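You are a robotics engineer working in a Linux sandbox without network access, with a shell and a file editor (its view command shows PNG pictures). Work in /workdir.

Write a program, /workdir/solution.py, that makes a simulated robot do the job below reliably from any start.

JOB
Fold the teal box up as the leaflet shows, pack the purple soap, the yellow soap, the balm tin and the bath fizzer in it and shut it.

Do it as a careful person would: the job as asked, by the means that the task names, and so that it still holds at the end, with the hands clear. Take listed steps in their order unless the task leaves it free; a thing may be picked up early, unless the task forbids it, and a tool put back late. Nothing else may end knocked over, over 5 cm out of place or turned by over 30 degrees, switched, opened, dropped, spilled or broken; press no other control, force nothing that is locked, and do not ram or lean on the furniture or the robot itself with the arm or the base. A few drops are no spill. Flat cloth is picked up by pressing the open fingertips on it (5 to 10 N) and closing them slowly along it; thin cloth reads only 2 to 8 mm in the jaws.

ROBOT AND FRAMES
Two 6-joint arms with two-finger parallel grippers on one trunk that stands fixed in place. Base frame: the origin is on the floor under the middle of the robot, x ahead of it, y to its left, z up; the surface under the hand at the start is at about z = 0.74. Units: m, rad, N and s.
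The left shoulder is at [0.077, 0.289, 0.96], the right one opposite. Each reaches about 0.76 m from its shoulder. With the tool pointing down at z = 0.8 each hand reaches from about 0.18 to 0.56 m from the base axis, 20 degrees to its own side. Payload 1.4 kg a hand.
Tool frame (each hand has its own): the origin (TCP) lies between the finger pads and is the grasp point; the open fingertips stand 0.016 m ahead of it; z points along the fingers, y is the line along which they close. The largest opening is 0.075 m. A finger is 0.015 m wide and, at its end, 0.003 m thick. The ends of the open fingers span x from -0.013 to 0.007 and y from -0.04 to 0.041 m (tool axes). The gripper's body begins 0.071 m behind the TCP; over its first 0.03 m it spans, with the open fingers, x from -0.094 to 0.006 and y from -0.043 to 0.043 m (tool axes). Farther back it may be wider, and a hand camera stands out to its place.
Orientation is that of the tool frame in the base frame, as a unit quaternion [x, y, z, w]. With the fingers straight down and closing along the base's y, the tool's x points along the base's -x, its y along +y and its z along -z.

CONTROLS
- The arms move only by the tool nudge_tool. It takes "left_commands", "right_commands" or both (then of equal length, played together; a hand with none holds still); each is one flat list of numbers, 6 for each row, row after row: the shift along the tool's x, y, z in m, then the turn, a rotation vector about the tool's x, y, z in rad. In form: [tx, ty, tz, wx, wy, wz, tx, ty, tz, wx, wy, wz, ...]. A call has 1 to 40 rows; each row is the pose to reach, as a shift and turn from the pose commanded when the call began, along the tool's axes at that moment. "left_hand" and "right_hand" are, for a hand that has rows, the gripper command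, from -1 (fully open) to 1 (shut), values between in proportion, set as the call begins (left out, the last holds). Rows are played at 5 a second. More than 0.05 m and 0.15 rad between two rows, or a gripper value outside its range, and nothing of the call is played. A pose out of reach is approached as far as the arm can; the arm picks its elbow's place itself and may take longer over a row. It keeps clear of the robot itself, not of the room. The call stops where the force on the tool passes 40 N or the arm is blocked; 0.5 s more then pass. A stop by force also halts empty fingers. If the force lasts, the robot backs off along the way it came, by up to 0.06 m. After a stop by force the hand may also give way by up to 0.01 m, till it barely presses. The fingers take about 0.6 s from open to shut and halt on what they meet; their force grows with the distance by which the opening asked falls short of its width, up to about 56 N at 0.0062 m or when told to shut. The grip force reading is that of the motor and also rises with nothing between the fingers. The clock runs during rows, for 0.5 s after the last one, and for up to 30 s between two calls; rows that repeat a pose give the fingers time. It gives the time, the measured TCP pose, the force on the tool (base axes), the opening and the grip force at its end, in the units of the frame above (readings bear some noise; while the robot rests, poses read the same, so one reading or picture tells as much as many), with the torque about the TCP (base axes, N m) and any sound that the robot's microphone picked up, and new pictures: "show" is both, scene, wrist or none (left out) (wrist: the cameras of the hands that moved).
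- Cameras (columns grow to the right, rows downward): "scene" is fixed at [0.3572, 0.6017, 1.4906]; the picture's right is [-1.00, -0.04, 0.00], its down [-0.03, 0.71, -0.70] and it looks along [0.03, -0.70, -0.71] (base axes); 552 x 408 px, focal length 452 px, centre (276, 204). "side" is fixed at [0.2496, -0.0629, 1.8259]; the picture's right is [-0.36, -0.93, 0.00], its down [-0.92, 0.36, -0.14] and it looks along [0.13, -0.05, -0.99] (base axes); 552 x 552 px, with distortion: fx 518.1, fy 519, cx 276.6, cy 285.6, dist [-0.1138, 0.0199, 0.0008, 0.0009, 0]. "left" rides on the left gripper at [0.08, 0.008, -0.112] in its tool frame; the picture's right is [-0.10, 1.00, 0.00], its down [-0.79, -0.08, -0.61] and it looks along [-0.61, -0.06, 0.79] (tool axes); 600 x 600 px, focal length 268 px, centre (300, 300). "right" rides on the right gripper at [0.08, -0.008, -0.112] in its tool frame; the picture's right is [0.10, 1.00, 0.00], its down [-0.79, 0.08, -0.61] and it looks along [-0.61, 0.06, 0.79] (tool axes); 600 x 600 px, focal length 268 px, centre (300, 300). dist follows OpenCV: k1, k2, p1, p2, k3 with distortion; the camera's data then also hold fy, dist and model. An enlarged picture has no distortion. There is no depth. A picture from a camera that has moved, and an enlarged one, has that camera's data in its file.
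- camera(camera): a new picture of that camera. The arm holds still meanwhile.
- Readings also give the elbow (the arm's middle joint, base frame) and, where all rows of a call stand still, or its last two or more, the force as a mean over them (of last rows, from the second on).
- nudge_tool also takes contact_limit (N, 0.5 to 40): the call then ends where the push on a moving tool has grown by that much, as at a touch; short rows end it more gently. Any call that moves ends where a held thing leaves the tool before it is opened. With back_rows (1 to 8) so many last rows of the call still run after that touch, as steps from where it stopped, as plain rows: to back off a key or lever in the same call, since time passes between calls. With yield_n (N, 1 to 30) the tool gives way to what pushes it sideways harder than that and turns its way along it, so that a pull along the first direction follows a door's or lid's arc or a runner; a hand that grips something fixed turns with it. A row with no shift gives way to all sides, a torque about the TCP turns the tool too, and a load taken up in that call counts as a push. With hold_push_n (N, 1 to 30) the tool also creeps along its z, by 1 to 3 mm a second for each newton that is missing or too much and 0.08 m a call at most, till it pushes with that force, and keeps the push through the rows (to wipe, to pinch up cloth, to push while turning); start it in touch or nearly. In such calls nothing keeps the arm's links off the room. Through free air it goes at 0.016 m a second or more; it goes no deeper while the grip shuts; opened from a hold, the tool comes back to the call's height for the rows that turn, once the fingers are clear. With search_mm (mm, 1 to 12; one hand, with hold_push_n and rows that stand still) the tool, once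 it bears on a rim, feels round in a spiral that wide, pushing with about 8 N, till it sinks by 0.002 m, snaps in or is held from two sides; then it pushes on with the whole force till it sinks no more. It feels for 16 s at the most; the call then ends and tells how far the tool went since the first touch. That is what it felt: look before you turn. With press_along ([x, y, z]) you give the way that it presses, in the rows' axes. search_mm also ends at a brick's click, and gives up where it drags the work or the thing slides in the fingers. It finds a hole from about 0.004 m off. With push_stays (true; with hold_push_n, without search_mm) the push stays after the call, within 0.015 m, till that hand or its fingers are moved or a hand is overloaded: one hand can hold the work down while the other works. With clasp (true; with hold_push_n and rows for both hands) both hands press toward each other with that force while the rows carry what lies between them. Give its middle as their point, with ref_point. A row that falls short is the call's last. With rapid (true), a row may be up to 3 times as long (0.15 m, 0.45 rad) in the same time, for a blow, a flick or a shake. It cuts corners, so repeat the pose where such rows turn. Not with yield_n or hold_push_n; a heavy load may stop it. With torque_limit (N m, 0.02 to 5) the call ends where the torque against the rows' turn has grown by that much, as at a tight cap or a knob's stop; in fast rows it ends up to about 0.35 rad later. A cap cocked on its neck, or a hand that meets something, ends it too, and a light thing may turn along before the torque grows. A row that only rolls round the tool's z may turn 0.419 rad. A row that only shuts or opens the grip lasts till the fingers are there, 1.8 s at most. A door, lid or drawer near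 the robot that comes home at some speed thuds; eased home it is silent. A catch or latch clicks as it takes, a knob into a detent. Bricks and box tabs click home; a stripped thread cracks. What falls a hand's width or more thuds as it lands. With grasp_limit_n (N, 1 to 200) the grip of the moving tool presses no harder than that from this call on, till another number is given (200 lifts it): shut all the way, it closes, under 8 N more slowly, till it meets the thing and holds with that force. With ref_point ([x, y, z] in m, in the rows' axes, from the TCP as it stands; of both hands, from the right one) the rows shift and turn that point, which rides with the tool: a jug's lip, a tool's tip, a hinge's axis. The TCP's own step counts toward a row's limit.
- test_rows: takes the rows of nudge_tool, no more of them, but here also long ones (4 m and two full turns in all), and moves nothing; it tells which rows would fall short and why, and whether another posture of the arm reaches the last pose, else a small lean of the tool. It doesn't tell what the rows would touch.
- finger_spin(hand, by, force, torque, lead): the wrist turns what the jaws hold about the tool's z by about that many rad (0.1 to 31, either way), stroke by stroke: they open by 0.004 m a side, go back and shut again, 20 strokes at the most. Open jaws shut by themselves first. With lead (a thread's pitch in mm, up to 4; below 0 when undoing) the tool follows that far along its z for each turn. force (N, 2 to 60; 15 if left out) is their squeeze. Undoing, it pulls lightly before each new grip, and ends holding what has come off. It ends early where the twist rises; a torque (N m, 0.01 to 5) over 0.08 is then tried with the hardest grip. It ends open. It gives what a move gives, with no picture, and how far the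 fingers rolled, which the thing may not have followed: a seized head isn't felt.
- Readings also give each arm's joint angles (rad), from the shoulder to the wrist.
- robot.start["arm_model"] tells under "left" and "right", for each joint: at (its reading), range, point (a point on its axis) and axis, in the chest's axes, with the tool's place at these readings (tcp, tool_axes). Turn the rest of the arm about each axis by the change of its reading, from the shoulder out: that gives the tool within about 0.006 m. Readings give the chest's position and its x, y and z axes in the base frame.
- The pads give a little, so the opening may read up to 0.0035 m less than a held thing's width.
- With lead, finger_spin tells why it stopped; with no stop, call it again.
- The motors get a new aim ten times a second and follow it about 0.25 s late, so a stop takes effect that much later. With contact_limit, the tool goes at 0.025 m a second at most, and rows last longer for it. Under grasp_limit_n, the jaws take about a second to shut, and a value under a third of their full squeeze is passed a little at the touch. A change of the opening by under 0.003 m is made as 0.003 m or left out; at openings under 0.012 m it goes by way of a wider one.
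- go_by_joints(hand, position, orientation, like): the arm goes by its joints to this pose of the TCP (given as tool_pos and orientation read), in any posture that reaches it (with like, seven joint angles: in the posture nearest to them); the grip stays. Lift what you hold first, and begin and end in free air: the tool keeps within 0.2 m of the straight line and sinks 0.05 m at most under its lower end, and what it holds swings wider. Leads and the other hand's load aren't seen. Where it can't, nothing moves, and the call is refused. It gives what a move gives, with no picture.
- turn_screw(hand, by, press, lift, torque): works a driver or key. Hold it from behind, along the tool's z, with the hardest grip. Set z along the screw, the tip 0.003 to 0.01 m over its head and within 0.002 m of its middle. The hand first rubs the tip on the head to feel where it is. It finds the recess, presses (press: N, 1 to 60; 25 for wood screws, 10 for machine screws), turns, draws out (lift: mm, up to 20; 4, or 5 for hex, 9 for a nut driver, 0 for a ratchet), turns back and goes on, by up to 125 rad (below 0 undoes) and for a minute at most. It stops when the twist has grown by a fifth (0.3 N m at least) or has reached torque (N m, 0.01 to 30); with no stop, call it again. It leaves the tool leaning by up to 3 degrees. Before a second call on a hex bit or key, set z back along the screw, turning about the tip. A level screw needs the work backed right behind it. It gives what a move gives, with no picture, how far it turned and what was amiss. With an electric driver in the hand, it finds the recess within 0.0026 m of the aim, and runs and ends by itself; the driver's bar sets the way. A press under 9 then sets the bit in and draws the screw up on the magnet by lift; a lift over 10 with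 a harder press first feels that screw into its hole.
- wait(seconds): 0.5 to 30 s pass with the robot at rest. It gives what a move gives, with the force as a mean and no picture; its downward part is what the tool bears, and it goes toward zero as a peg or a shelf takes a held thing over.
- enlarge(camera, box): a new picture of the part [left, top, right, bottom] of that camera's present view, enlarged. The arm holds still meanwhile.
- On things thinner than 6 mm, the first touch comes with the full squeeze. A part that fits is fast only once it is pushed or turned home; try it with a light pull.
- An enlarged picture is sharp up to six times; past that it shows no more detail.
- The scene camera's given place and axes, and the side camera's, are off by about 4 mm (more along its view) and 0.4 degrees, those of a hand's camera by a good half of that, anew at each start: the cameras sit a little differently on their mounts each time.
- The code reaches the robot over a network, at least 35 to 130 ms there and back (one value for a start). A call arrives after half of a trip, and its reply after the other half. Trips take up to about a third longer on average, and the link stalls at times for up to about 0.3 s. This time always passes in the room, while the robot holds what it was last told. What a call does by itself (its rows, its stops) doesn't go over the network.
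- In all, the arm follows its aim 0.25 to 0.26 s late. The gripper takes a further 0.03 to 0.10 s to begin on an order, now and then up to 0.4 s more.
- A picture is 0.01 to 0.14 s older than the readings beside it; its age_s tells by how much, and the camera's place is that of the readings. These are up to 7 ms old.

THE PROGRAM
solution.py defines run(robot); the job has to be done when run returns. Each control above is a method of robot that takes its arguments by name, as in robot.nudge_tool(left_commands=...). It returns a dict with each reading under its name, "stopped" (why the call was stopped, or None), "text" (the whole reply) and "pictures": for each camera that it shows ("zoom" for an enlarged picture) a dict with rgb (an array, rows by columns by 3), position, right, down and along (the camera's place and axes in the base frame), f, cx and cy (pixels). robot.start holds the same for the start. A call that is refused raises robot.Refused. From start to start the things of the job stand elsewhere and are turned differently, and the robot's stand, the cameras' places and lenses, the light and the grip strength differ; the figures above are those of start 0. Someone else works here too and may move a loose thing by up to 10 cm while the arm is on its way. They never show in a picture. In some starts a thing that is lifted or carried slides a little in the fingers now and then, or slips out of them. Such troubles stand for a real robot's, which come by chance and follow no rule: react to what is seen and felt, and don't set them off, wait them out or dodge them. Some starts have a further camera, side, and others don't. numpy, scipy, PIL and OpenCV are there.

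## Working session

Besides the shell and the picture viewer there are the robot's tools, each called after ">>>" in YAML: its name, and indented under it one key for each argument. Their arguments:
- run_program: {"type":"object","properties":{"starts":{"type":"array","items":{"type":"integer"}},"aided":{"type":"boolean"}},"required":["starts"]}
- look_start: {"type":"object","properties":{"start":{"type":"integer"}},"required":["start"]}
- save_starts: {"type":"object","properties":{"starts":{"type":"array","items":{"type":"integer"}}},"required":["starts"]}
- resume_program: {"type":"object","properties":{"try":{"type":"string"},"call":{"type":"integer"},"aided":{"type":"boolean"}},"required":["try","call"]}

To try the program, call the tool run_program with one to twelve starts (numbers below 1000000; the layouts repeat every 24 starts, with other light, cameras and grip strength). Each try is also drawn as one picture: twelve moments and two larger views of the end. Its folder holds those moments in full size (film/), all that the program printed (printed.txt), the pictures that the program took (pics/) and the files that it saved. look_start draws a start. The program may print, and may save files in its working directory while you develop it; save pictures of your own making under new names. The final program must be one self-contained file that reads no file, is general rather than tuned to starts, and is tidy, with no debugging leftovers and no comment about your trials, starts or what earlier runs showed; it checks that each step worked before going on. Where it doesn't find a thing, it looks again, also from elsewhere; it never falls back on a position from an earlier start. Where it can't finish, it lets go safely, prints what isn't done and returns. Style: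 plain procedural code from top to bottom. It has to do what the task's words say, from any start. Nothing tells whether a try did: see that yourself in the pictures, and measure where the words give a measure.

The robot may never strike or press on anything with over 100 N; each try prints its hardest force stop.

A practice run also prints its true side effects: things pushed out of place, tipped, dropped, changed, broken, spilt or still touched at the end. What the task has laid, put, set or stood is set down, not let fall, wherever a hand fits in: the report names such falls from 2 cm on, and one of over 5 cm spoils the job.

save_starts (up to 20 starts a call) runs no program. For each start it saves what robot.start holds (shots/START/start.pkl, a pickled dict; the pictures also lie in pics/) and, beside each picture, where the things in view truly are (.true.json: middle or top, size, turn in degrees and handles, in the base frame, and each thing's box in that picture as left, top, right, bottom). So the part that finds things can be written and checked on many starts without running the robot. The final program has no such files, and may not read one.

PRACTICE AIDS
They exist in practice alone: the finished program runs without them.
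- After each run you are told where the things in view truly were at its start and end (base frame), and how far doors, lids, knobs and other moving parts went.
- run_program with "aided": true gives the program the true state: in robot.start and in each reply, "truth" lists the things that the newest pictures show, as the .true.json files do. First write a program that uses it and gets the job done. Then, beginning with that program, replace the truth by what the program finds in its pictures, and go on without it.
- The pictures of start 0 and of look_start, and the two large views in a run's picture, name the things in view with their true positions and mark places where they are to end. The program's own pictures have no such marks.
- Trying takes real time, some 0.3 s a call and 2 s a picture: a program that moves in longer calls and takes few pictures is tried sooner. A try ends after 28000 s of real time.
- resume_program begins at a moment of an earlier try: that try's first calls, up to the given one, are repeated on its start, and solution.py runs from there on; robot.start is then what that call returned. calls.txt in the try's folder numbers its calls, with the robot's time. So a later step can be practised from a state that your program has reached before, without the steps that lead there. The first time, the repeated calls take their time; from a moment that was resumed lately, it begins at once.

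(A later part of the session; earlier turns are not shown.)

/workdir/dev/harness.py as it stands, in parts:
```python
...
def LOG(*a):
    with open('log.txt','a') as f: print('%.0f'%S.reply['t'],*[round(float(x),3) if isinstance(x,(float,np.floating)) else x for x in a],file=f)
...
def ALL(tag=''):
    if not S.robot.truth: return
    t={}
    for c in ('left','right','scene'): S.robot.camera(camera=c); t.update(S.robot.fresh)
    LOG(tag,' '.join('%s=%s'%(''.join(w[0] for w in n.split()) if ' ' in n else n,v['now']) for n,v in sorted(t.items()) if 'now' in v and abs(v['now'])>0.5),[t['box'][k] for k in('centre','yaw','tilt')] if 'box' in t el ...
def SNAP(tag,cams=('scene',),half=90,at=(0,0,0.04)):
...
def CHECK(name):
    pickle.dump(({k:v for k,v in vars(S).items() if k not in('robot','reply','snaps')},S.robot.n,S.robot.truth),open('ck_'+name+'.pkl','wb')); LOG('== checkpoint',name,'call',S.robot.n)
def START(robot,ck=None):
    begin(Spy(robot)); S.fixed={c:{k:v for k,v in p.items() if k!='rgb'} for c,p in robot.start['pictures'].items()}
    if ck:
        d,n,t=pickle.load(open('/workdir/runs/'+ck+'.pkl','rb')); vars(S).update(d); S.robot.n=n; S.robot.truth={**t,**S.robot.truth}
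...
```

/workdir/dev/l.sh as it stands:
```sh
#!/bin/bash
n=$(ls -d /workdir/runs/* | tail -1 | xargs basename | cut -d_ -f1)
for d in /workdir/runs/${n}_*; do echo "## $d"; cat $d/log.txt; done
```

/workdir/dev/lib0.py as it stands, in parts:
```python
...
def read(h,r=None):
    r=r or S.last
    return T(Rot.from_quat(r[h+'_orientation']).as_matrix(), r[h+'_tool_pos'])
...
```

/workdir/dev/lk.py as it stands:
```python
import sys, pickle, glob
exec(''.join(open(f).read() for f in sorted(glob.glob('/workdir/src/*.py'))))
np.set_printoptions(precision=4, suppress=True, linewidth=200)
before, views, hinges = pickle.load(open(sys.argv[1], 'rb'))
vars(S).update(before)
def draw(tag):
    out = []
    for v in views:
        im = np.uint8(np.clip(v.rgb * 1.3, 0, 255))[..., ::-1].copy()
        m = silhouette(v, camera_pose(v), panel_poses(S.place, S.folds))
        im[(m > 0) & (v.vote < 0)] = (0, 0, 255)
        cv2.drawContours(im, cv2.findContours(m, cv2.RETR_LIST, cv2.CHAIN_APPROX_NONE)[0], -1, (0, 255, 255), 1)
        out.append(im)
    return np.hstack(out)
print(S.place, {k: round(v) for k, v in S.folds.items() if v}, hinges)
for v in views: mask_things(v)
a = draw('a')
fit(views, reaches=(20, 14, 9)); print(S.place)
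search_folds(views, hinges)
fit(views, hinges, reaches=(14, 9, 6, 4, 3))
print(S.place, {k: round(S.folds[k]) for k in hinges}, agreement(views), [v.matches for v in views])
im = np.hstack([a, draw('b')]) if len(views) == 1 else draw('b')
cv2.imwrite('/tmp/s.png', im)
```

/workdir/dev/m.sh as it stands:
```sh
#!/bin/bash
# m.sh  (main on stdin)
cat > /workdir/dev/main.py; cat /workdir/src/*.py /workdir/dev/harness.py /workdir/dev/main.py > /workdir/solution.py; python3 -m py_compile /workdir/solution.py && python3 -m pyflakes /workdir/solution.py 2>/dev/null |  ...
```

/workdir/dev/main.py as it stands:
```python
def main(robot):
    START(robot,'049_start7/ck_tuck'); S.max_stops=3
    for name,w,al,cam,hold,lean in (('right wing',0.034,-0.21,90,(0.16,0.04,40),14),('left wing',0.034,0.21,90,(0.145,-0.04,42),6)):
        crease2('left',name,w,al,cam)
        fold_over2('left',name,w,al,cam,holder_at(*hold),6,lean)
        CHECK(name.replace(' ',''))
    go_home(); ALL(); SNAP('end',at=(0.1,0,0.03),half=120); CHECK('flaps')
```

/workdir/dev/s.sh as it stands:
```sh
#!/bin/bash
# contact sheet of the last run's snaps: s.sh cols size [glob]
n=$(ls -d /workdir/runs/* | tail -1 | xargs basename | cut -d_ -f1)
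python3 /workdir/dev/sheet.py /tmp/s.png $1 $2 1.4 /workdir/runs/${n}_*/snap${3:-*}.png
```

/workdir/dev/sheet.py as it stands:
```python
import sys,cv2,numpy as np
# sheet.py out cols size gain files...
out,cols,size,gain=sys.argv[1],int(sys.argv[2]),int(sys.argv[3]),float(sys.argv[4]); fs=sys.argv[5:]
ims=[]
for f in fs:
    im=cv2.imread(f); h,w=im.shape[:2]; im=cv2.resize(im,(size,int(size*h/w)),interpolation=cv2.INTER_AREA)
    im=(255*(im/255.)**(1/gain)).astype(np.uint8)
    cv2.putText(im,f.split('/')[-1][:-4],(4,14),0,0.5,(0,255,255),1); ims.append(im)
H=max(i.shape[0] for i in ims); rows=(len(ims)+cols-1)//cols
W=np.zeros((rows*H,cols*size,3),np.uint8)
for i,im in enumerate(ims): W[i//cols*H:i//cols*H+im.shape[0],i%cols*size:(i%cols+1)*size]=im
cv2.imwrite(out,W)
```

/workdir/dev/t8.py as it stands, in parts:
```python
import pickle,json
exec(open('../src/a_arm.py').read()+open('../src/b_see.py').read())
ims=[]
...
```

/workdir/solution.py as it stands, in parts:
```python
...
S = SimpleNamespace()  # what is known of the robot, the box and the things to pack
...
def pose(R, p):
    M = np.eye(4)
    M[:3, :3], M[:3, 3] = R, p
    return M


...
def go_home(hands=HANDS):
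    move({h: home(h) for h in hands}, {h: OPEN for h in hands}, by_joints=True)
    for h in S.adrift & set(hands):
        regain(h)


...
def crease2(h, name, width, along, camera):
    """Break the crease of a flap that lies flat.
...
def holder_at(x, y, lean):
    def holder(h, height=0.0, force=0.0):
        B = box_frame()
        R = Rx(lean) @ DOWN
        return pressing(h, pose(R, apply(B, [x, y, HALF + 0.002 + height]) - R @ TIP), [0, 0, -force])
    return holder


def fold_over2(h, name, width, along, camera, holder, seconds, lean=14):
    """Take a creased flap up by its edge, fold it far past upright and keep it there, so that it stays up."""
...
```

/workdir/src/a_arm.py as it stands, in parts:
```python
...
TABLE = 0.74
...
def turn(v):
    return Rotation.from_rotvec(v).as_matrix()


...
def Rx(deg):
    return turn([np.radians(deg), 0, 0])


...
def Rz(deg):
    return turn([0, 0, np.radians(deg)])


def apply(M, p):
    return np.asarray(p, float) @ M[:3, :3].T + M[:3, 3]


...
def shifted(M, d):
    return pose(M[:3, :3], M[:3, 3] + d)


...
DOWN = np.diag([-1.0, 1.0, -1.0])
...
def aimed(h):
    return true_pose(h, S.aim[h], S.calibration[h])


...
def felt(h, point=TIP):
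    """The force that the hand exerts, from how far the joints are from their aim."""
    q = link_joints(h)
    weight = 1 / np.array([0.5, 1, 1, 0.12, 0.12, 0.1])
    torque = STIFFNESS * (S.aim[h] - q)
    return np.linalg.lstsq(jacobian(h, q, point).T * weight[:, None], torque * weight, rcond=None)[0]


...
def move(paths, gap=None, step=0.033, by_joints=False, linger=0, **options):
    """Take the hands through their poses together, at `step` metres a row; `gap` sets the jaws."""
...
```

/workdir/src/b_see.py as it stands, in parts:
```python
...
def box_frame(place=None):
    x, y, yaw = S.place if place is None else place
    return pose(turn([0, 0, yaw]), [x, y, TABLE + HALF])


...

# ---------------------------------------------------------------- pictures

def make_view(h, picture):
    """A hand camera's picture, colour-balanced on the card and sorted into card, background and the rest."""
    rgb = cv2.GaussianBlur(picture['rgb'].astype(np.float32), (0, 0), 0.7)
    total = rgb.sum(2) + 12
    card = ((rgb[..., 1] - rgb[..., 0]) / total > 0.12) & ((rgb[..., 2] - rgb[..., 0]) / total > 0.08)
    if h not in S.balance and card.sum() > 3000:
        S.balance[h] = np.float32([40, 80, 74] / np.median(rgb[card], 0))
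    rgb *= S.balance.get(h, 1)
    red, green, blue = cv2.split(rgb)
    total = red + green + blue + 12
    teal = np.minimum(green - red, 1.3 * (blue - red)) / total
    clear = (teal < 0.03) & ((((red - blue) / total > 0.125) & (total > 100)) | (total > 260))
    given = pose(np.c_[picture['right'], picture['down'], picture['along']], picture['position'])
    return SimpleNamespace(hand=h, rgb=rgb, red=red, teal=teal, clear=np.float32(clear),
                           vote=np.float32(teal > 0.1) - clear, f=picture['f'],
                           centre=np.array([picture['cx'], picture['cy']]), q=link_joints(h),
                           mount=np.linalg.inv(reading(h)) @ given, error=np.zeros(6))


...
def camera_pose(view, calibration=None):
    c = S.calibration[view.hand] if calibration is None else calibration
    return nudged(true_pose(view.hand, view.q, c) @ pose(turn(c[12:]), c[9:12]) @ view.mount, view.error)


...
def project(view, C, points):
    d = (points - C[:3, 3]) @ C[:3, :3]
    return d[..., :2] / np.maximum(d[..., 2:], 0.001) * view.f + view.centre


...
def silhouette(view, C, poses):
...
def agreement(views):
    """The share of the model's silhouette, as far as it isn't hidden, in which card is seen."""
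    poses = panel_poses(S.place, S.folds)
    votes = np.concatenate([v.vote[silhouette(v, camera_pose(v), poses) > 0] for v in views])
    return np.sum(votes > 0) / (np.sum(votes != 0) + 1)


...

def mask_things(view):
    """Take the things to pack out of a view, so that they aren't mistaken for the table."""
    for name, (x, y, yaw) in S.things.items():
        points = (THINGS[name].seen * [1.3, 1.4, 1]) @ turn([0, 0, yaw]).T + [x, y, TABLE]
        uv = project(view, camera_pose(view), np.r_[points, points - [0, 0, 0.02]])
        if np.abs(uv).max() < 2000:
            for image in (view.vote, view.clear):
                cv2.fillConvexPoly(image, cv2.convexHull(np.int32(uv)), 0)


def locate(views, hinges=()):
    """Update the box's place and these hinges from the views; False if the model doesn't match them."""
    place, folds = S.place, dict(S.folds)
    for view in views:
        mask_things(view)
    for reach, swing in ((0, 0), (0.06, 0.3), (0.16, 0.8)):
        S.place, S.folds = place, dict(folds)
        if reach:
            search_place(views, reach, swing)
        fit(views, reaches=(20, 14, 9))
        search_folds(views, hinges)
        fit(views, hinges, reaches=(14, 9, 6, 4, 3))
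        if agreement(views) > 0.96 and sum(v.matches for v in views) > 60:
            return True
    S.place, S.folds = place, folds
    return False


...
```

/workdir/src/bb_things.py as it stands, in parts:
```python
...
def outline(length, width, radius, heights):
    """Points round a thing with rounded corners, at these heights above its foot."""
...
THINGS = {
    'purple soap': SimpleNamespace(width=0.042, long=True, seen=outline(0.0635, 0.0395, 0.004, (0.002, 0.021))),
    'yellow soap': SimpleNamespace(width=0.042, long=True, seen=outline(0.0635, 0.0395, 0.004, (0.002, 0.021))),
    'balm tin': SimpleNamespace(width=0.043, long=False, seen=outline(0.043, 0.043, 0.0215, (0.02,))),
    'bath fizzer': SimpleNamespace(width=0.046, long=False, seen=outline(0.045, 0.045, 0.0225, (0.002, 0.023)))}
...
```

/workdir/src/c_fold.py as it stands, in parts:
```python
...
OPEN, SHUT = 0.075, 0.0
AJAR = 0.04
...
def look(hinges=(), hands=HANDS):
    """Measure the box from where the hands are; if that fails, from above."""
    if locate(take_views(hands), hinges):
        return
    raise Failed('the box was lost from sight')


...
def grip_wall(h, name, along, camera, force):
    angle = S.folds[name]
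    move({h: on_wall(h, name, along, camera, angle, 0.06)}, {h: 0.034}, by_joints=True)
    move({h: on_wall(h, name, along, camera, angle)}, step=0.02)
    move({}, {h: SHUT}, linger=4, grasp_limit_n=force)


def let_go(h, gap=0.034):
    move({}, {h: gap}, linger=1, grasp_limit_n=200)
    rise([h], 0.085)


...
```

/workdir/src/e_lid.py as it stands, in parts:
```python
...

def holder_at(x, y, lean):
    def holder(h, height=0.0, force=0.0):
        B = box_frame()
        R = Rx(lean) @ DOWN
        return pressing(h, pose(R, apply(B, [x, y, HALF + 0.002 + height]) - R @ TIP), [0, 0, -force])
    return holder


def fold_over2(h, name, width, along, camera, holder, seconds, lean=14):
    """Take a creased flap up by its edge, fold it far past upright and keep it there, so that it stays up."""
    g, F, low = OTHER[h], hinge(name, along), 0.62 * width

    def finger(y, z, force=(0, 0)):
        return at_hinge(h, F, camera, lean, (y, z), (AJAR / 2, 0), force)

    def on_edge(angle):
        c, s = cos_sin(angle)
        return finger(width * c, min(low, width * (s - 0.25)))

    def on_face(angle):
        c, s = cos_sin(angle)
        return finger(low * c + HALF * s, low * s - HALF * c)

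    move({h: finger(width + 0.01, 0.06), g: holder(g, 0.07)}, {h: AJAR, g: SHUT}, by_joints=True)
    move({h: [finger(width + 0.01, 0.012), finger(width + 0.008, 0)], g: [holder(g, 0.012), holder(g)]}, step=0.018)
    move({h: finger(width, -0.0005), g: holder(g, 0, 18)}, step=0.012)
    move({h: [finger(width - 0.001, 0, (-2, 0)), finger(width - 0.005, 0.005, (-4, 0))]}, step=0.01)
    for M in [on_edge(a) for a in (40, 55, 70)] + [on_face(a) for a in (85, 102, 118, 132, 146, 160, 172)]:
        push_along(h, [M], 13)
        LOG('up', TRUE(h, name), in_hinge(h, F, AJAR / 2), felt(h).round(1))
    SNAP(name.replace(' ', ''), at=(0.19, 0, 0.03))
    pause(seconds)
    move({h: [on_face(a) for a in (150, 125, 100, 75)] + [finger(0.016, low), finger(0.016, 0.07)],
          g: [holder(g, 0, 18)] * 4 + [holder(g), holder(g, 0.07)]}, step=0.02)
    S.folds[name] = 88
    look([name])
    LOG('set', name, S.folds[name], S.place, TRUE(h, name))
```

>>> resume_program:
  try: "049_start7"
  call: 520
  aided: true

```text
start 7: the program ran to its end; ended at 655 s after 2 calls; force stops 0; side effects: none; picture: runs/050_start7/film.png
truly, at the start (base frame, m): teal box middle [0.338, -0.02, 0.741], turned -121.0 degrees; purple soap middle [0.295, 0.186, 0.751], turned -87.0 degrees; teal box inside top [0.339, -0.021, 0.743], turned -121.0 degrees; yellow soap middle [0.467, -0.314, 0.751], turned 113.0 degrees; balm tin middle [0.441, 0.221, 0.75], turned -100.0 degrees; bath fizzer middle [0.371, -0.275, 0.752], turned 64.0 degrees; teal box wall top middle [0.232, 0.043, 0.741], turned to -0.0 degrees (shut 90.0, open 0.0); teal box front wall middle [0.253, 0.031, 0.741], turned to -0.0 degrees (shut 90.0, open 0.0); teal box inner wall middle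 [0.211, 0.056, 0.741], turned to 0.0 degrees (shut 90.0, open 0.0); teal box left front ear middle [0.31, 0.128, 0.741], turned to -0.0 degrees (shut 90.0, open 0.0); teal box left side middle [0.396, 0.077, 0.741], turned to 0.0 degrees (shut 90.0, open 0.0); teal box right front ear middle [0.193, -0.065, 0.741], turned to -0.0 degrees (shut 90.0, open 0.0); teal box right side middle [0.279, -0.117, 0.741], turned to 0.0 degrees (shut 90.0, open 0.0); teal box right back ear middle [0.363, -0.167, 0.741], turned to 0.0 degrees (shut 90.0, open 0.0); teal box back wall middle [0.422, -0.071, 0.741], turned to -0.0 degrees (shut 90.0, open 0.0); teal box left back ear middle [0.479, 0.026, 0.741], turned to 0.0 degrees (shut 90.0, open 0.0)
truly, at the end (base frame, m): teal box middle [0.373, -0.015, 0.741], turned 1.0 degrees; purple soap middle [0.335, 0.02, 0.754], turned 2.0 degrees; teal box inside top [0.373, -0.013, 0.743], turned 1.0 degrees; yellow soap middle [0.412, -0.031, 0.754], turned -178.0 degrees; balm tin middle [0.416, 0.024, 0.753], turned -77.0 degrees; bath fizzer middle [0.334, -0.035, 0.755], turned 59.0 degrees; teal box right lid wing middle [0.472, 0.182, 0.742], turned to 0.2 degrees (shut 90.0, open 0.0); teal box lid flap middle [0.367, 0.245, 0.759], turned to 99.0 degrees (shut 90.0, open 0.0); teal box lid middle [0.369, 0.177, 0.742], turned to 0.0 degrees (shut 90.0, open 0.0); teal box right back ear middle [0.439, 0.062, 0.763], turned to 85.2 degrees (shut 90.0, open 0.0); teal box back wall middle [0.371, 0.084, 0.741], turned to -0.0 degrees (shut 90.0, open 0.0); teal box left lid wing middle [0.266, 0.177, 0.742], turned to 0.1 degrees (shut 90.0, open 0.0); teal box right side middle [0.465, -0.012, 0.763], turned to 89.1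 degrees (shut 90.0, open 0.0); teal box left back ear middle [0.304, 0.059, 0.763], turned to 85.4 degrees (shut 90.0, open 0.0); teal box wall top middle [0.375, -0.088, 0.785], turned to 89.3 degrees (shut 90.0, open 0.0); teal box front wall middle [0.375, -0.091, 0.763], turned to 89.3 degrees (shut 90.0, open 0.0)
truly, parts that move: teal box wall top turns from 90 (shut) to 0 (open) degrees: -0 at the start, -0 to 89.3 on the way, 89.3 at the end; teal box front wall turns from 90 (shut) to 0 (open) degrees: -0 at the start, -0 to 89.3 on the way, 89.3 at the end; teal box inner wall turns from 90 (shut) to 0 (open) degrees: 0 at the start, 0 to 89.7 on the way, 89.7 at the end; teal box left front ear turns from 90 (shut) to 0 (open) degrees: -0 at the start, -0 to -0 on the way, -0 at the end; teal box left side turns from 90 (shut) to 0 (open) degrees: 0 at the start, 0 to 89.2 on the way, 89.1 at the end; teal box right front ear turns from 90 (shut) to 0 (open) degrees: -0 at the start, -0 to -0 on the way, -0 at the end; teal box right side turns from 90 (shut) to 0 (open) degrees: 0 at the start, 0 to 89.1 on the way, 89.1 at the end; teal box right back ear turns from 90 (shut) to 0 (open) degrees: 0 at the start, 0 to 85.2 on the way, 85.2 at the end
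```

```bash
cd /workdir; dev/l.sh | head -30; python3 dev/lk.py runs/050_start7/look*.pkl
```

```text
## /workdir/runs/050_start7
655 !!LOOK False 0 [140] call 522
655 Traceback (most recent call last):
  File "solution.py", line 1319, in run
    try: main(robot)
         ~~~~^^^^^^^
  File "solution.py", line 1345, in main
    crease2('left',name,w,al,cam)
    ~~~~~~~^^^^^^^^^^^^^^^^^^^^^^
  File "solution.py", line 1219, in crease2
    look([name], [h])
    ~~~~^^^^^^^^^^^^^
  File "solution.py", line 699, in look
    raise Failed('the box was lost from sight')
<run_path>.Failed: the box was lost from sight

[ 0.3728 -0.0148  1.5826] {'front': 90, 'top': 90, 'inner': 89, 'tuck': 104, 'left side': 89, 'left front ear': 90, 'left back ear': 87, 'right side': 89, 'right front ear': 90, 'right back ear': 80} ['right wing']
[ 0.3729 -0.0157  1.582 ]
[ 0.3731 -0.0163  1.5819] {'right wing': 0} 0.9452553243976647 [140]
```

View /tmp/s.png

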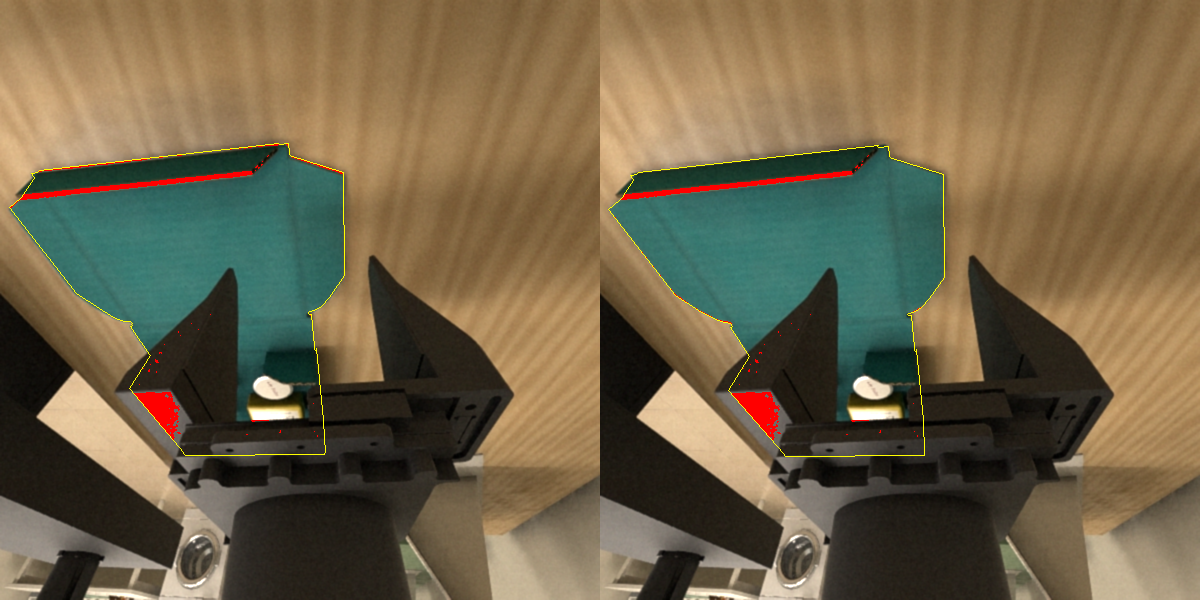

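```bash
cd /workdir; python3 - <<'EOF'
import re
p='src/b_see.py'; s=open(p).read()
s=s.replace("""    given = pose(np.c_[picture['right']""","""    clear[GRIPPER] = False
    given = pose(np.c_[picture['right']""")
s=s.replace("""# ---------------------------------------------------------------- pictures
""","""# ---------------------------------------------------------------- pictures

GRIPPER = np.s_[380:, 105:525]  # the part of a hand camera's picture that shows the gripper's body

""")
s=s.replace("""    votes = np.concatenate([v.vote[silhouette(v, camera_pose(v), poses) > 0] for v in views])
    return""","""    votes = np.concatenate([cv2.medianBlur(np.uint8(v.vote + 1), 15)[silhouette(v, camera_pose(v), poses) > 0] - 1.0
                            for v in views])
    return""")
open(p,'w').write(s)
EOF
dev/m.sh < <(cat dev/main.py > /tmp/main_copy.py; cat /tmp/main_copy.py) ; tail -8 solution.py
```

```text
    before = copy.deepcopy({k: v for k, v in vars(S).items() if k not in ('robot', 'reply')})
    raw = copy.deepcopy(views)
    ok = _locate(views, hinges)
    a = agreement(views) if ok else 0
    if not ok or a < 0.975 or sum(v.matches for v in views) < 80:
        LOG('!!LOOK', ok, a, [v.matches for v in views], 'call', S.robot.n)
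        if not ok: pickle.dump((before, raw, hinges), open('look%d.pkl' % S.robot.n, 'wb'))
    return ok
```

```bash
cd /workdir; cat > dev/b.sh <<'EOF'
#!/bin/bash
cat /workdir/src/*.py /workdir/dev/harness.py /workdir/dev/main.py > /workdir/solution.py; python3 -m py_compile /workdir/solution.py && python3 -m pyflakes /workdir/solution.py 2>/dev/null | grep undefined; true
EOF
chmod +x dev/b.sh; dev/m.sh <<'EOF'
def main(robot):
    START(robot,'049_start7/ck_tuck'); S.max_stops=3
    for name,w,al,cam,hold,lean in (('right wing',0.034,-0.21,90,(0.16,0.04,40),14),('left wing',0.034,0.21,90,(0.145,-0.04,42),6)):
        crease2('left',name,w,al,cam)
        fold_over2('left',name,w,al,cam,holder_at(*hold),4,lean)
        CHECK(name.replace(' ',''))
    go_home(); ALL(); SNAP('end',at=(0.1,0,0.03),half=120); CHECK('flaps')
EOF
```

```text
(no output)
```

>>> resume_program:
  try: "049_start7"
  call: 520
  aided: true

```text
start 7: the program ran to its end; ended at 758 s after 97 calls; force stops 0; side effects: none; picture: runs/051_start7/film.png
truly, at the start (base frame, m): teal box middle [0.338, -0.02, 0.741], turned -121.0 degrees; purple soap middle [0.295, 0.186, 0.751], turned -87.0 degrees; teal box inside top [0.339, -0.021, 0.743], turned -121.0 degrees; yellow soap middle [0.467, -0.314, 0.751], turned 113.0 degrees; balm tin middle [0.441, 0.221, 0.75], turned -100.0 degrees; bath fizzer middle [0.371, -0.275, 0.752], turned 64.0 degrees; teal box wall top middle [0.232, 0.043, 0.741], turned to -0.0 degrees (shut 90.0, open 0.0); teal box front wall middle [0.253, 0.031, 0.741], turned to -0.0 degrees (shut 90.0, open 0.0); teal box inner wall middle [0.211, 0.056, 0.741], turned to 0.0 degrees (shut 90.0, open 0.0); teal box left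 front ear middle [0.31, 0.128, 0.741], turned to -0.0 degrees (shut 90.0, open 0.0); teal box left side middle [0.396, 0.077, 0.741], turned to 0.0 degrees (shut 90.0, open 0.0); teal box right front ear middle [0.193, -0.065, 0.741], turned to -0.0 degrees (shut 90.0, open 0.0); teal box right side middle [0.279, -0.117, 0.741], turned to 0.0 degrees (shut 90.0, open 0.0); teal box right back ear middle [0.363, -0.167, 0.741], turned to 0.0 degrees (shut 90.0, open 0.0); teal box back wall middle [0.422, -0.071, 0.741], turned to -0.0 degrees (shut 90.0, open 0.0); teal box left back ear middle [0.479, 0.026, 0.741], turned to 0.0 degrees (shut 90.0, open 0.0)
truly, at the end (base frame, m): teal box middle [0.386, -0.012, 0.741], turned -4.0 degrees; purple soap middle [0.351, 0.026, 0.754], turned -3.0 degrees; teal box inside top [0.386, -0.011, 0.743], turned -4.0 degrees; yellow soap middle [0.423, -0.032, 0.754], turned 177.0 degrees; balm tin middle [0.431, 0.023, 0.753], turned -81.0 degrees; bath fizzer middle [0.345, -0.029, 0.755], turned 54.0 degrees; teal box wall top middle [0.381, -0.086, 0.785], turned to 89.3 degrees (shut 90.0, open 0.0); teal box left back ear middle [0.323, 0.067, 0.763], turned to 85.4 degrees (shut 90.0, open 0.0); teal box left lid wing middle [0.297, 0.188, 0.748], turned to 21.7 degrees (shut 90.0, open 0.0); teal box front wall middle [0.38, -0.089, 0.763], turned to 89.3 degrees (shut 90.0, open 0.0); teal box inner wall middle [0.381, -0.082, 0.763], turned to 89.8 degrees (shut 90.0, open 0.0); teal box left side middle [0.294, -0.006, 0.763], turned to 89.1 degrees (shut 90.0, open 0.0); teal box lid middle [0.398, 0.178, 0.741], turned to -0.0 degrees (shut 90.0, open 0.0); teal box back wall middle [0.392, 0.086, 0.741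], turned to 0.0 degrees (shut 90.0, open 0.0); teal box lid flap middle [0.403, 0.247, 0.759], turned to 98.9 degrees (shut 90.0, open 0.0); teal box right back ear middle [0.458, 0.058, 0.763], turned to 85.2 degrees (shut 90.0, open 0.0)
truly, parts that move: teal box wall top turns from 90 (shut) to 0 (open) degrees: -0 at the start, -0 to 89.3 on the way, 89.3 at the end; teal box front wall turns from 90 (shut) to 0 (open) degrees: -0 at the start, -0 to 89.3 on the way, 89.3 at the end; teal box inner wall turns from 90 (shut) to 0 (open) degrees: 0 at the start, 0 to 89.8 on the way, 89.8 at the end; teal box left front ear turns from 90 (shut) to 0 (open) degrees: -0 at the start, -0 to 89.5 on the way, 89.5 at the end; teal box left side turns from 90 (shut) to 0 (open) degrees: 0 at the start, 0 to 89.1 on the way, 89.1 at the end; teal box right front ear turns from 90 (shut) to 0 (open) degrees: -0 at the start, -0 to -0 on the way, -0 at the end; teal box right side turns from 90 (shut) to 0 (open) degrees: 0 at the start, 0 to 89.1 on the way, 89 at the end; teal box right back ear turns from 90 (shut) to 0 (open) degrees: 0 at the start, 0 to 85.2 on the way, 85.2 at the end
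```

```bash
cd /workdir; dev/l.sh; dev/s.sh 3 400
```

```text
## /workdir/runs/051_start7
667 right wing 0.051 rw=7.7
671 creased 2.896 rw=7.7
671 !!LIMIT left joint 4 -0.9 call 537 fold_over2
682 up rw=20.9 [0.0269 0.0085] [-4.7 -0.1  2.8]
683 up rw=35.2 [0.0228 0.0165] [-5.1 -0.4  3.8]
684 up rw=56.5 [0.0136 0.0256] [-5.4 -0.3  2.4]
685 up rw=74.5 [0.0034 0.0298] [-5.5 -0.1 -0.7]
686 up rw=79.0 [-0.0001  0.0239] [-6.1  0.1 -1.4]
687 up rw=80.5 [-0.0018  0.022 ] [-7.1  0.2 -1.7]
688 up rw=80.6 [-0.0021  0.0219] [-8.4  0.4 -2.7]
689 up rw=81.0 [-0.0044  0.0204] [-9.5  0.7 -4.3]
690 up rw=82.3 [-0.006   0.0192] [-10.5   1.1  -7. ]
692 up rw=82.1 [-0.0064  0.0154] [-11.3   2.   -9.6]
701 set right wing 43.515 [ 0.3719 -0.0132  1.5878] rw=47.0
701 == checkpoint rightwing call 566
717 left wing 0.06 lw=33.1
722 creased 8.091 lw=9.6
733 up lw=29.0 [0.0271 0.012 ] [ 3.6 -0.4  1.3]
734 up lw=36.3 [0.0241 0.0184] [ 4.1 -0.4  2. ]
735 up lw=40.4 [0.0201 0.0203] [ 5.4 -0.5  1.7]
736 up lw=43.0 [0.0144 0.0205] [ 7.  -1.   0.9]
737 up lw=45.5 [0.0088 0.0214] [ 8.8 -1.6 -1. ]
738 up lw=43.3 [0.0041 0.0203] [10.6 -2.1 -3.6]
740 up lw=37.5 [0.     0.0166] [12.1 -2.8 -4.5]
741 up lw=30.7 [-0.005   0.0133] [13.4 -3.6 -5. ]
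742 up lw=30.2 [-0.008   0.0091] [13.5 -3.4 -5.5]
743 up lw=20.8 [-0.0068  0.0036] [13.4 -3.1 -5.1]
752 set left wing 21.484 [ 0.3851 -0.0135  1.4915] lw=21.7
752 == checkpoint leftwing call 612
757  fw=89.3 iw=89.8 lbe=85.4 ls=89.1 lw=21.7 rbe=85.2 tuck=98.9 wt=89.3 [[0.386, -0.012, 0.741], -4.0, 0]
757 == checkpoint flaps call 617
```

View /tmp/s.png

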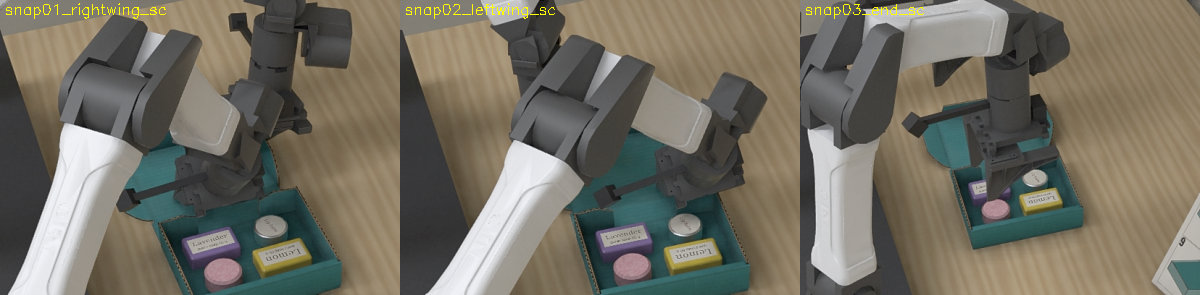

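View /workdir/runs/051_start7/film.png

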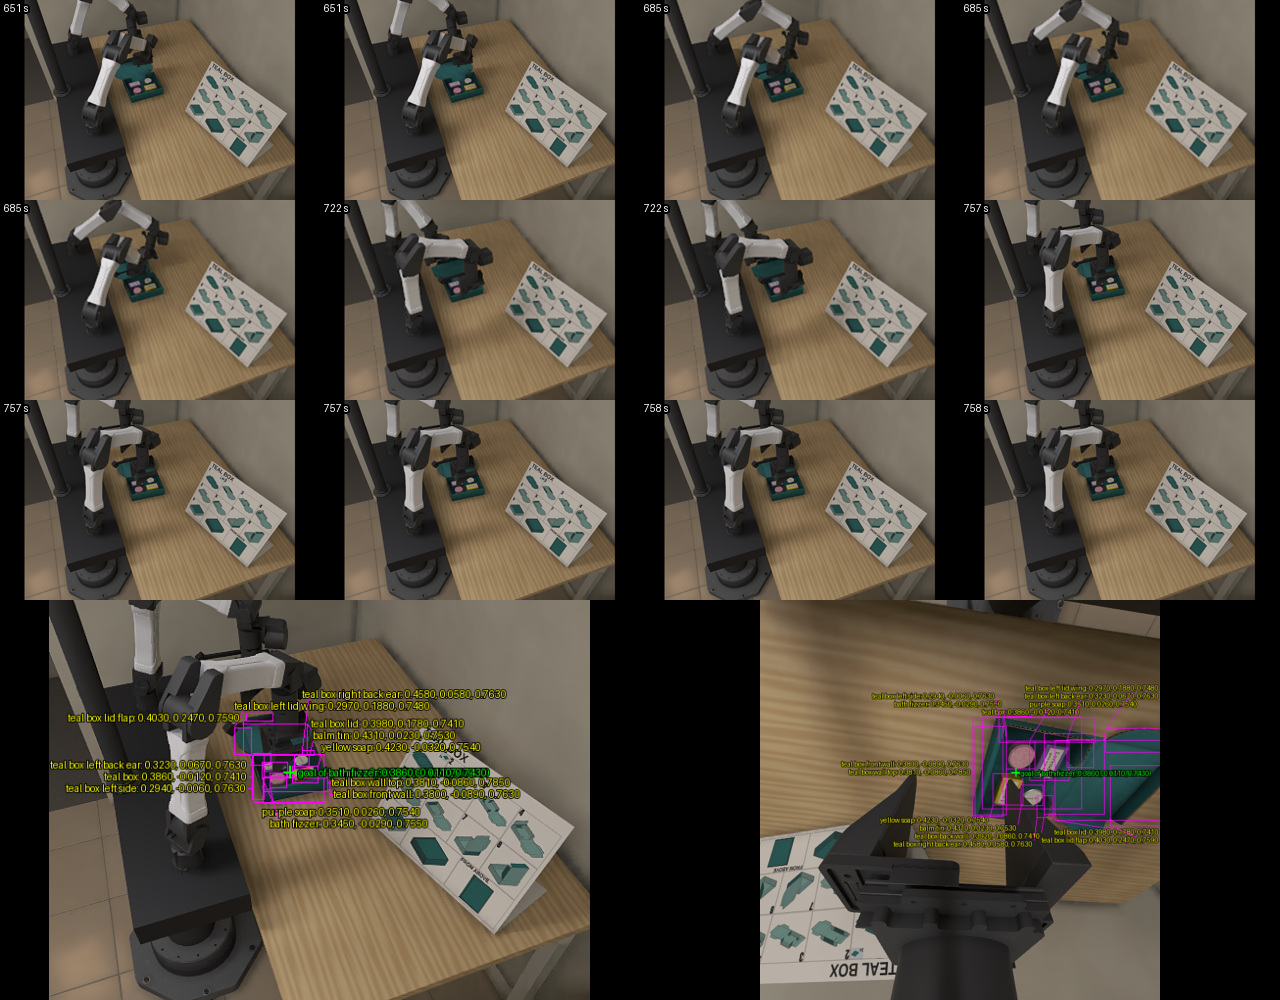

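```bash
cd /workdir; python3 - <<'EOF'
p='src/e_lid.py'; s=open(p).read()
s=s.replace("""def holder_at(x, y, lean):
    def holder(h, height=0.0, force=0.0):
        B = box_frame()
        R = Rx(lean) @ DOWN
""","""def holder_at(x, y, R):
    def holder(h, height=0.0, force=0.0):
        B = box_frame()
""")
s=s.replace("seconds, lean=14):","seconds, lean=14, far=172):").replace("(85, 102, 118, 132, 146, 160, 172)","np.linspace(85, far, 7)").replace("AJAR / 2","0.013").replace("{h: AJAR, g: SHUT}","{h: 0.026, g: SHUT}")
s=s.replace("felt(h).round(1))\n    SNAP","felt(h).round(1), felt(g).round(1))\n    SNAP")
open(p,'w').write(s)
EOF
dev/m.sh <<'EOF'
def main(robot):
    START(robot,'047_start7/ck_out'); S.max_stops=3
    S.folds.update({'left side':89,'right side':89,'left front ear':90,'right front ear':90})
    grip_wall('right','front',0.0,180,15)
    move({'right':shifted(aimed('right'),[0.002,-0.05,0])},step=0.015,linger=2); S.place=S.place+[0,-0.045,0]
    let_go('right'); go_home(); look(); LOG(S.place); CHECK('shifted')
    for name,w,al,cam,hold,lean,far in (('right wing',0.034,-0.21,90,(0.16,0.06,Rx(25)@Rz(90)@DOWN),10,160),('left wing',0.034,0.21,90,(0.155,-0.06,Rx(33)@Rz(90)@DOWN),6,160),('tuck',0.035,0,180,(0.165,0,Rx(25)@DOWN),14,165)):
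        crease2('left',name,w,al,cam)
        fold_over2('left',name,w,al,cam,holder_at(*hold),4,lean,far)
        CHECK(name.replace(' ',''))
    go_home(); ALL(); SNAP('end',at=(0.1,0,0.03),half=120); CHECK('flaps')
EOF
```

```text
(no output)
```

>>> resume_program:
  try: "047_start7"
  call: 474
  aided: true

```text
start 7: the program ran to its end; ended at 614 s after 9 calls; force stops 0; side effects: none; picture: runs/052_start7/film.png
truly, at the start (base frame, m): teal box middle [0.338, -0.02, 0.741], turned -121.0 degrees; purple soap middle [0.295, 0.186, 0.751], turned -87.0 degrees; teal box inside top [0.339, -0.021, 0.743], turned -121.0 degrees; yellow soap middle [0.467, -0.314, 0.751], turned 113.0 degrees; balm tin middle [0.441, 0.221, 0.75], turned -100.0 degrees; bath fizzer middle [0.371, -0.275, 0.752], turned 64.0 degrees; teal box wall top middle [0.232, 0.043, 0.741], turned to -0.0 degrees (shut 90.0, open 0.0); teal box front wall middle [0.253, 0.031, 0.741], turned to -0.0 degrees (shut 90.0, open 0.0); teal box inner wall middle [0.211, 0.056, 0.741], turned to 0.0 degrees (shut 90.0, open 0.0); teal box left front ear middle [0.31, 0.128, 0.741], turned to -0.0 degrees (shut 90.0, open 0.0); teal box left side middle [0.396, 0.077, 0.741], turned to 0.0 degrees (shut 90.0, open 0.0); teal box right front ear middle [0.193, -0.065, 0.741], turned to -0.0 degrees (shut 90.0, open 0.0); teal box right side middle [0.279, -0.117, 0.741], turned to 0.0 degrees (shut 90.0, open 0.0); teal box right back ear middle [0.363, -0.167, 0.741], turned to 0.0 degrees (shut 90.0, open 0.0); teal box back wall middle [0.422, -0.071, 0.741], turned to -0.0 degrees (shut 90.0, open 0.0); teal box left back ear middle [0.479, 0.026, 0.741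], turned to 0.0 degrees (shut 90.0, open 0.0)
truly, at the end (base frame, m): teal box middle [0.378, -0.057, 0.741], turned 1.0 degrees; purple soap middle [0.34, -0.023, 0.754], turned 2.0 degrees; teal box inside top [0.378, -0.055, 0.743], turned 1.0 degrees; yellow soap middle [0.417, -0.075, 0.754], turned -178.0 degrees; balm tin middle [0.421, -0.02, 0.753], turned -77.0 degrees; bath fizzer middle [0.339, -0.079, 0.755], turned 59.0 degrees; teal box wall top middle [0.38, -0.13, 0.785], turned to 88.3 degrees (shut 90.0, open 0.0); teal box inner wall middle [0.38, -0.127, 0.764], turned to 90.8 degrees (shut 90.0, open 0.0); teal box left side middle [0.287, -0.059, 0.763], turned to 89.2 degrees (shut 90.0, open 0.0); teal box front wall middle [0.38, -0.134, 0.763], turned to 89.3 degrees (shut 90.0, open 0.0); teal box left lid wing middle [0.271, 0.135, 0.742], turned to 0.0 degrees (shut 90.0, open 0.0); teal box lid middle [0.374, 0.134, 0.741], turned to 0.0 degrees (shut 90.0, open 0.0); teal box left back ear middle [0.309, 0.017, 0.763], turned to 85.4 degrees (shut 90.0, open 0.0); teal box lid flap middle [0.372, 0.223, 0.742], turned to 0.0 degrees (shut 90.0, open 0.0); teal box back wall middle [0.376, 0.041, 0.741], turned to 0.0 degrees (shut 90.0, open 0.0); teal box right back ear middle [0.444, 0.02, 0.763], turned to 85.2 degrees (shut 90.0, open 0.0)
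truly, parts that move: teal box wall top turns from 90 (shut) to 0 (open) degrees: -0 at the start, -0 to 89.6 on the way, 88.3 at the end; teal box front wall turns from 90 (shut) to 0 (open) degrees: -0 at the start, -0 to 89.4 on the way, 89.3 at the end; teal box inner wall turns from 90 (shut) to 0 (open) degrees: 0 at the start, 0 to 91.1 on the way, 90.8 at the end; teal box left front ear turns from 90 (shut) to 0 (open) degrees: -0 at the start, -0 to -0 on the way, -0 at the end; teal box left side turns from 90 (shut) to 0 (open) degrees: 0 at the start, 0 to 89.2 on the way, 89.2 at the end; teal box right front ear turns from 90 (shut) to 0 (open) degrees: -0 at the start, -0 to -0 on the way, -0 at the end; teal box right side turns from 90 (shut) to 0 (open) degrees: 0 at the start, 0 to 89.2 on the way, 89.1 at the end; teal box right back ear turns from 90 (shut) to 0 (open) degrees: 0 at the start, 0 to 85.2 on the way, 85.2 at the end
```

```bash
cd /workdir; dev/l.sh; dev/s.sh 2 500
```

```text
## /workdir/runs/052_start7
613 !!LOOK False 0 [286, 305] call 483
613 Traceback (most recent call last):
  File "solution.py", line 1323, in run
    try: main(robot)
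         ~~~~^^^^^^^
  File "solution.py", line 1351, in main
    let_go('right'); go_home(); look(); LOG(S.place); CHECK('shifted')
                                ~~~~^^
  File "solution.py", line 704, in look
    raise Failed('the box was lost from sight')
<run_path>.Failed: the box was lost from sight
[ WARN:0@0.008] global loadsave.cpp:275 findDecoder imread_('/workdir/runs/052_*/snap*.png'): can't open/read file: check file path/integrity
Traceback (most recent call last):
  File "/workdir/dev/sheet.py", line 6, in <module>
    im=cv2.imread(f); h,w=im.shape[:2]; im=cv2.resize(im,(size,int(size*h/w)),interpolation=cv2.INTER_AREA)
                          ^^^^^^^^
AttributeError: 'NoneType' object has no attribute 'shape'
```

```bash
cd /workdir; python3 - <<'EOF'
p='src/b_see.py'; s=open(p).read()
old=s[s.index("def mask_things(view):"):s.index("def locate(")]
new='''def mask_things(view):
    """Take the things to pack and the inside of the tray out of a view, so that they aren't mistaken for the table."""
    shapes = [(THINGS[name].seen * [1.3, 1.4, 1]) @ turn([0, 0, yaw]).T + [x, y, TABLE]
              for name, (x, y, yaw) in S.things.items()]
    if S.folds['inner'] > 45:
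        shapes.append(apply(box_frame(), outline(0.14, 0.17, 0.005, (0.022,))))
    for points in shapes:
        uv = project(view, camera_pose(view), np.r_[points, points - [0, 0, 0.02]])
        if np.abs(uv).max() < 5000:
            for image in (view.vote, view.clear):
                cv2.fillConvexPoly(image, cv2.convexHull(np.int32(uv)), 0)


'''
s=s.replace(old,new); open(p,'w').write(s)
EOF
sed -i "s/S.max_stops=3/S.max_stops=3; S.things={}/" dev/main.py; dev/b.sh
```

```text
(no output)
```

>>> resume_program:
  try: "047_start7"
  call: 474
  aided: true

```text
start 7: the program ran to its end; ended at 639 s after 26 calls; force stops 0; side effects: none; picture: runs/053_start7/film.png
truly, at the start (base frame, m): teal box middle [0.338, -0.02, 0.741], turned -121.0 degrees; purple soap middle [0.295, 0.186, 0.751], turned -87.0 degrees; teal box inside top [0.339, -0.021, 0.743], turned -121.0 degrees; yellow soap middle [0.467, -0.314, 0.751], turned 113.0 degrees; balm tin middle [0.441, 0.221, 0.75], turned -100.0 degrees; bath fizzer middle [0.371, -0.275, 0.752], turned 64.0 degrees; teal box wall top middle [0.232, 0.043, 0.741], turned to -0.0 degrees (shut 90.0, open 0.0); teal box front wall middle [0.253, 0.031, 0.741], turned to -0.0 degrees (shut 90.0, open 0.0); teal box inner wall middle [0.211, 0.056, 0.741], turned to 0.0 degrees (shut 90.0, open 0.0); teal box left front ear middle [0.31, 0.128, 0.741], turned to -0.0 degrees (shut 90.0, open 0.0); teal box left side middle [0.396, 0.077, 0.741], turned to 0.0 degrees (shut 90.0, open 0.0); teal box right front ear middle [0.193, -0.065, 0.741], turned to -0.0 degrees (shut 90.0, open 0.0); teal box right side middle [0.279, -0.117, 0.741], turned to 0.0 degrees (shut 90.0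, open 0.0); teal box right back ear middle [0.363, -0.167, 0.741], turned to 0.0 degrees (shut 90.0, open 0.0); teal box back wall middle [0.422, -0.071, 0.741], turned to -0.0 degrees (shut 90.0, open 0.0); teal box left back ear middle [0.479, 0.026, 0.741], turned to 0.0 degrees (shut 90.0, open 0.0)
truly, at the end (base frame, m): teal box middle [0.377, -0.056, 0.741], turned 2.0 degrees; purple soap middle [0.338, -0.023, 0.754], turned 3.0 degrees; teal box inside top [0.377, -0.055, 0.743], turned 2.0 degrees; yellow soap middle [0.416, -0.074, 0.754], turned -178.0 degrees; balm tin middle [0.419, -0.019, 0.753], turned -76.0 degrees; bath fizzer middle [0.338, -0.079, 0.755], turned 60.0 degrees; teal box right lid wing middle [0.473, 0.141, 0.744], turned to 10.3 degrees (shut 90.0, open 0.0); teal box left back ear middle [0.307, 0.016, 0.763], turned to 85.4 degrees (shut 90.0, open 0.0); teal box back wall middle [0.373, 0.042, 0.741], turned to -0.0 degrees (shut 90.0, open 0.0); teal box lid middle [0.37, 0.135, 0.741], turned to 0.0 degrees (shut 90.0, open 0.0); teal box left lid wing middle [0.267, 0.134, 0.742], turned to 0.0 degrees (shut 90.0, open 0.0); teal box right back ear middle [0.442, 0.021, 0.763], turned to 85.2 degrees (shut 90.0, open 0.0); teal box left side middle [0.285, -0.06, 0.763], turned to 89.1 degrees (shut 90.0, open 0.0); teal box lid flap middle [0.367, 0.223, 0.742], turned to 0.1 degrees (shut 90.0, open 0.0); teal box right side middle [0.469, -0.053, 0.763], turned to 89.1 degrees (shut 90.0, open 0.0); teal box wall top middle [0.379, -0.13, 0.785], turned to 88.2 degrees (shut 90.0, open 0.0)
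truly, parts that move: teal box wall top turns from 90 (shut) to 0 (open) degrees: -0 at the start, -0 to 89.5 on the way, 88.2 at the end; teal box front wall turns from 90 (shut) to 0 (open) degrees: -0 at the start, -0 to 89.4 on the way, 89.3 at the end; teal box inner wall turns from 90 (shut) to 0 (open) degrees: 0 at the start, 0 to 91.2 on the way, 90.8 at the end; teal box left front ear turns from 90 (shut) to 0 (open) degrees: -0 at the start, -0 to 89.5 on the way, 89.5 at the end; teal box left side turns from 90 (shut) to 0 (open) degrees: 0 at the start, 0 to 89.2 on the way, 89.1 at the end; teal box right front ear turns from 90 (shut) to 0 (open) degrees: -0 at the start, -0 to -0 on the way, -0 at the end; teal box right side turns from 90 (shut) to 0 (open) degrees: 0 at the start, 0 to 89.2 on the way, 89.1 at the end; teal box right back ear turns from 90 (shut) to 0 (open) degrees: 0 at the start, 0 to 85.2 on the way, 85.2 at the end
```

```bash
cd /workdir; dev/l.sh; dev/s.sh 2 500
```

```text
## /workdir/runs/053_start7
613 [ 0.3763 -0.0587  1.5848]
613 == checkpoint shifted call 483
630 right wing 0.06 rw=32.6
635 creased 6.519 rw=10.3
635 !!STOP 500 None ['ached as far as the arm can: row 16 (row 16: the arm would meet the other arm; short by 0.012 m and 0.052 rad)']
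639 326, in run
    try: main(robot)
         ~~~~^^^^^^^
  File "solution.py", line 1357, in main
    fold_over2('left',name,w,al,cam,holder_at(*hold),4,lean,far)
    ~~~~~~~~~~^^^^^^^^^^^^^^^^^^^^^^^^^^^^^^^^^^^^^^^^^^^^^^^^^^
  File "solution.py", line 1265, in fold_over2
    move({h: finger(width + 0.01, 0.06), g: holder(g, 0.07)}, {h: 0.026, g: SHUT}, by_joints=True)
    ~~~~^^^^^^^^^^^^^^^^^^^^^^^^^^^^^^^^^^^^^^^^^^^^^^^^^^^^^^^^^^^^^^^^^^^^^^^^^^^^^^^^^^^^^^^^^^
  File "solution.py", line 217, in move
    play_rows({h: r + r[-1:] * linger for h, r in rows.items()}, gap, options)
    ~~~~~~~~~^^^^^^^^^^^^^^^^^^^^^^^^^^^^^^^^^^^^^^^^^^^^^^^^^^^^^^^^^^^^^^^^^
  File "solution.py", line 1337, in play_rows
    _play(rows, gap, options)
    ~~~~~^^^^^^^^^^^^^^^^^^^^
  File "solution.py", line 199, in play_rows
    raise Failed('a move was cut short')
<run_path>.Failed: a move was cut short
[ WARN:0@0.011] global loadsave.cpp:275 findDecoder imread_('/workdir/runs/053_*/snap*.png'): can't open/read file: check file path/integrity
Traceback (most recent call last):
  File "/workdir/dev/sheet.py", line 6, in <module>
    im=cv2.imread(f); h,w=im.shape[:2]; im=cv2.resize(im,(size,int(size*h/w)),interpolation=cv2.INTER_AREA)
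                          ^^^^^^^^
AttributeError: 'NoneType' object has no attribute 'shape'
```

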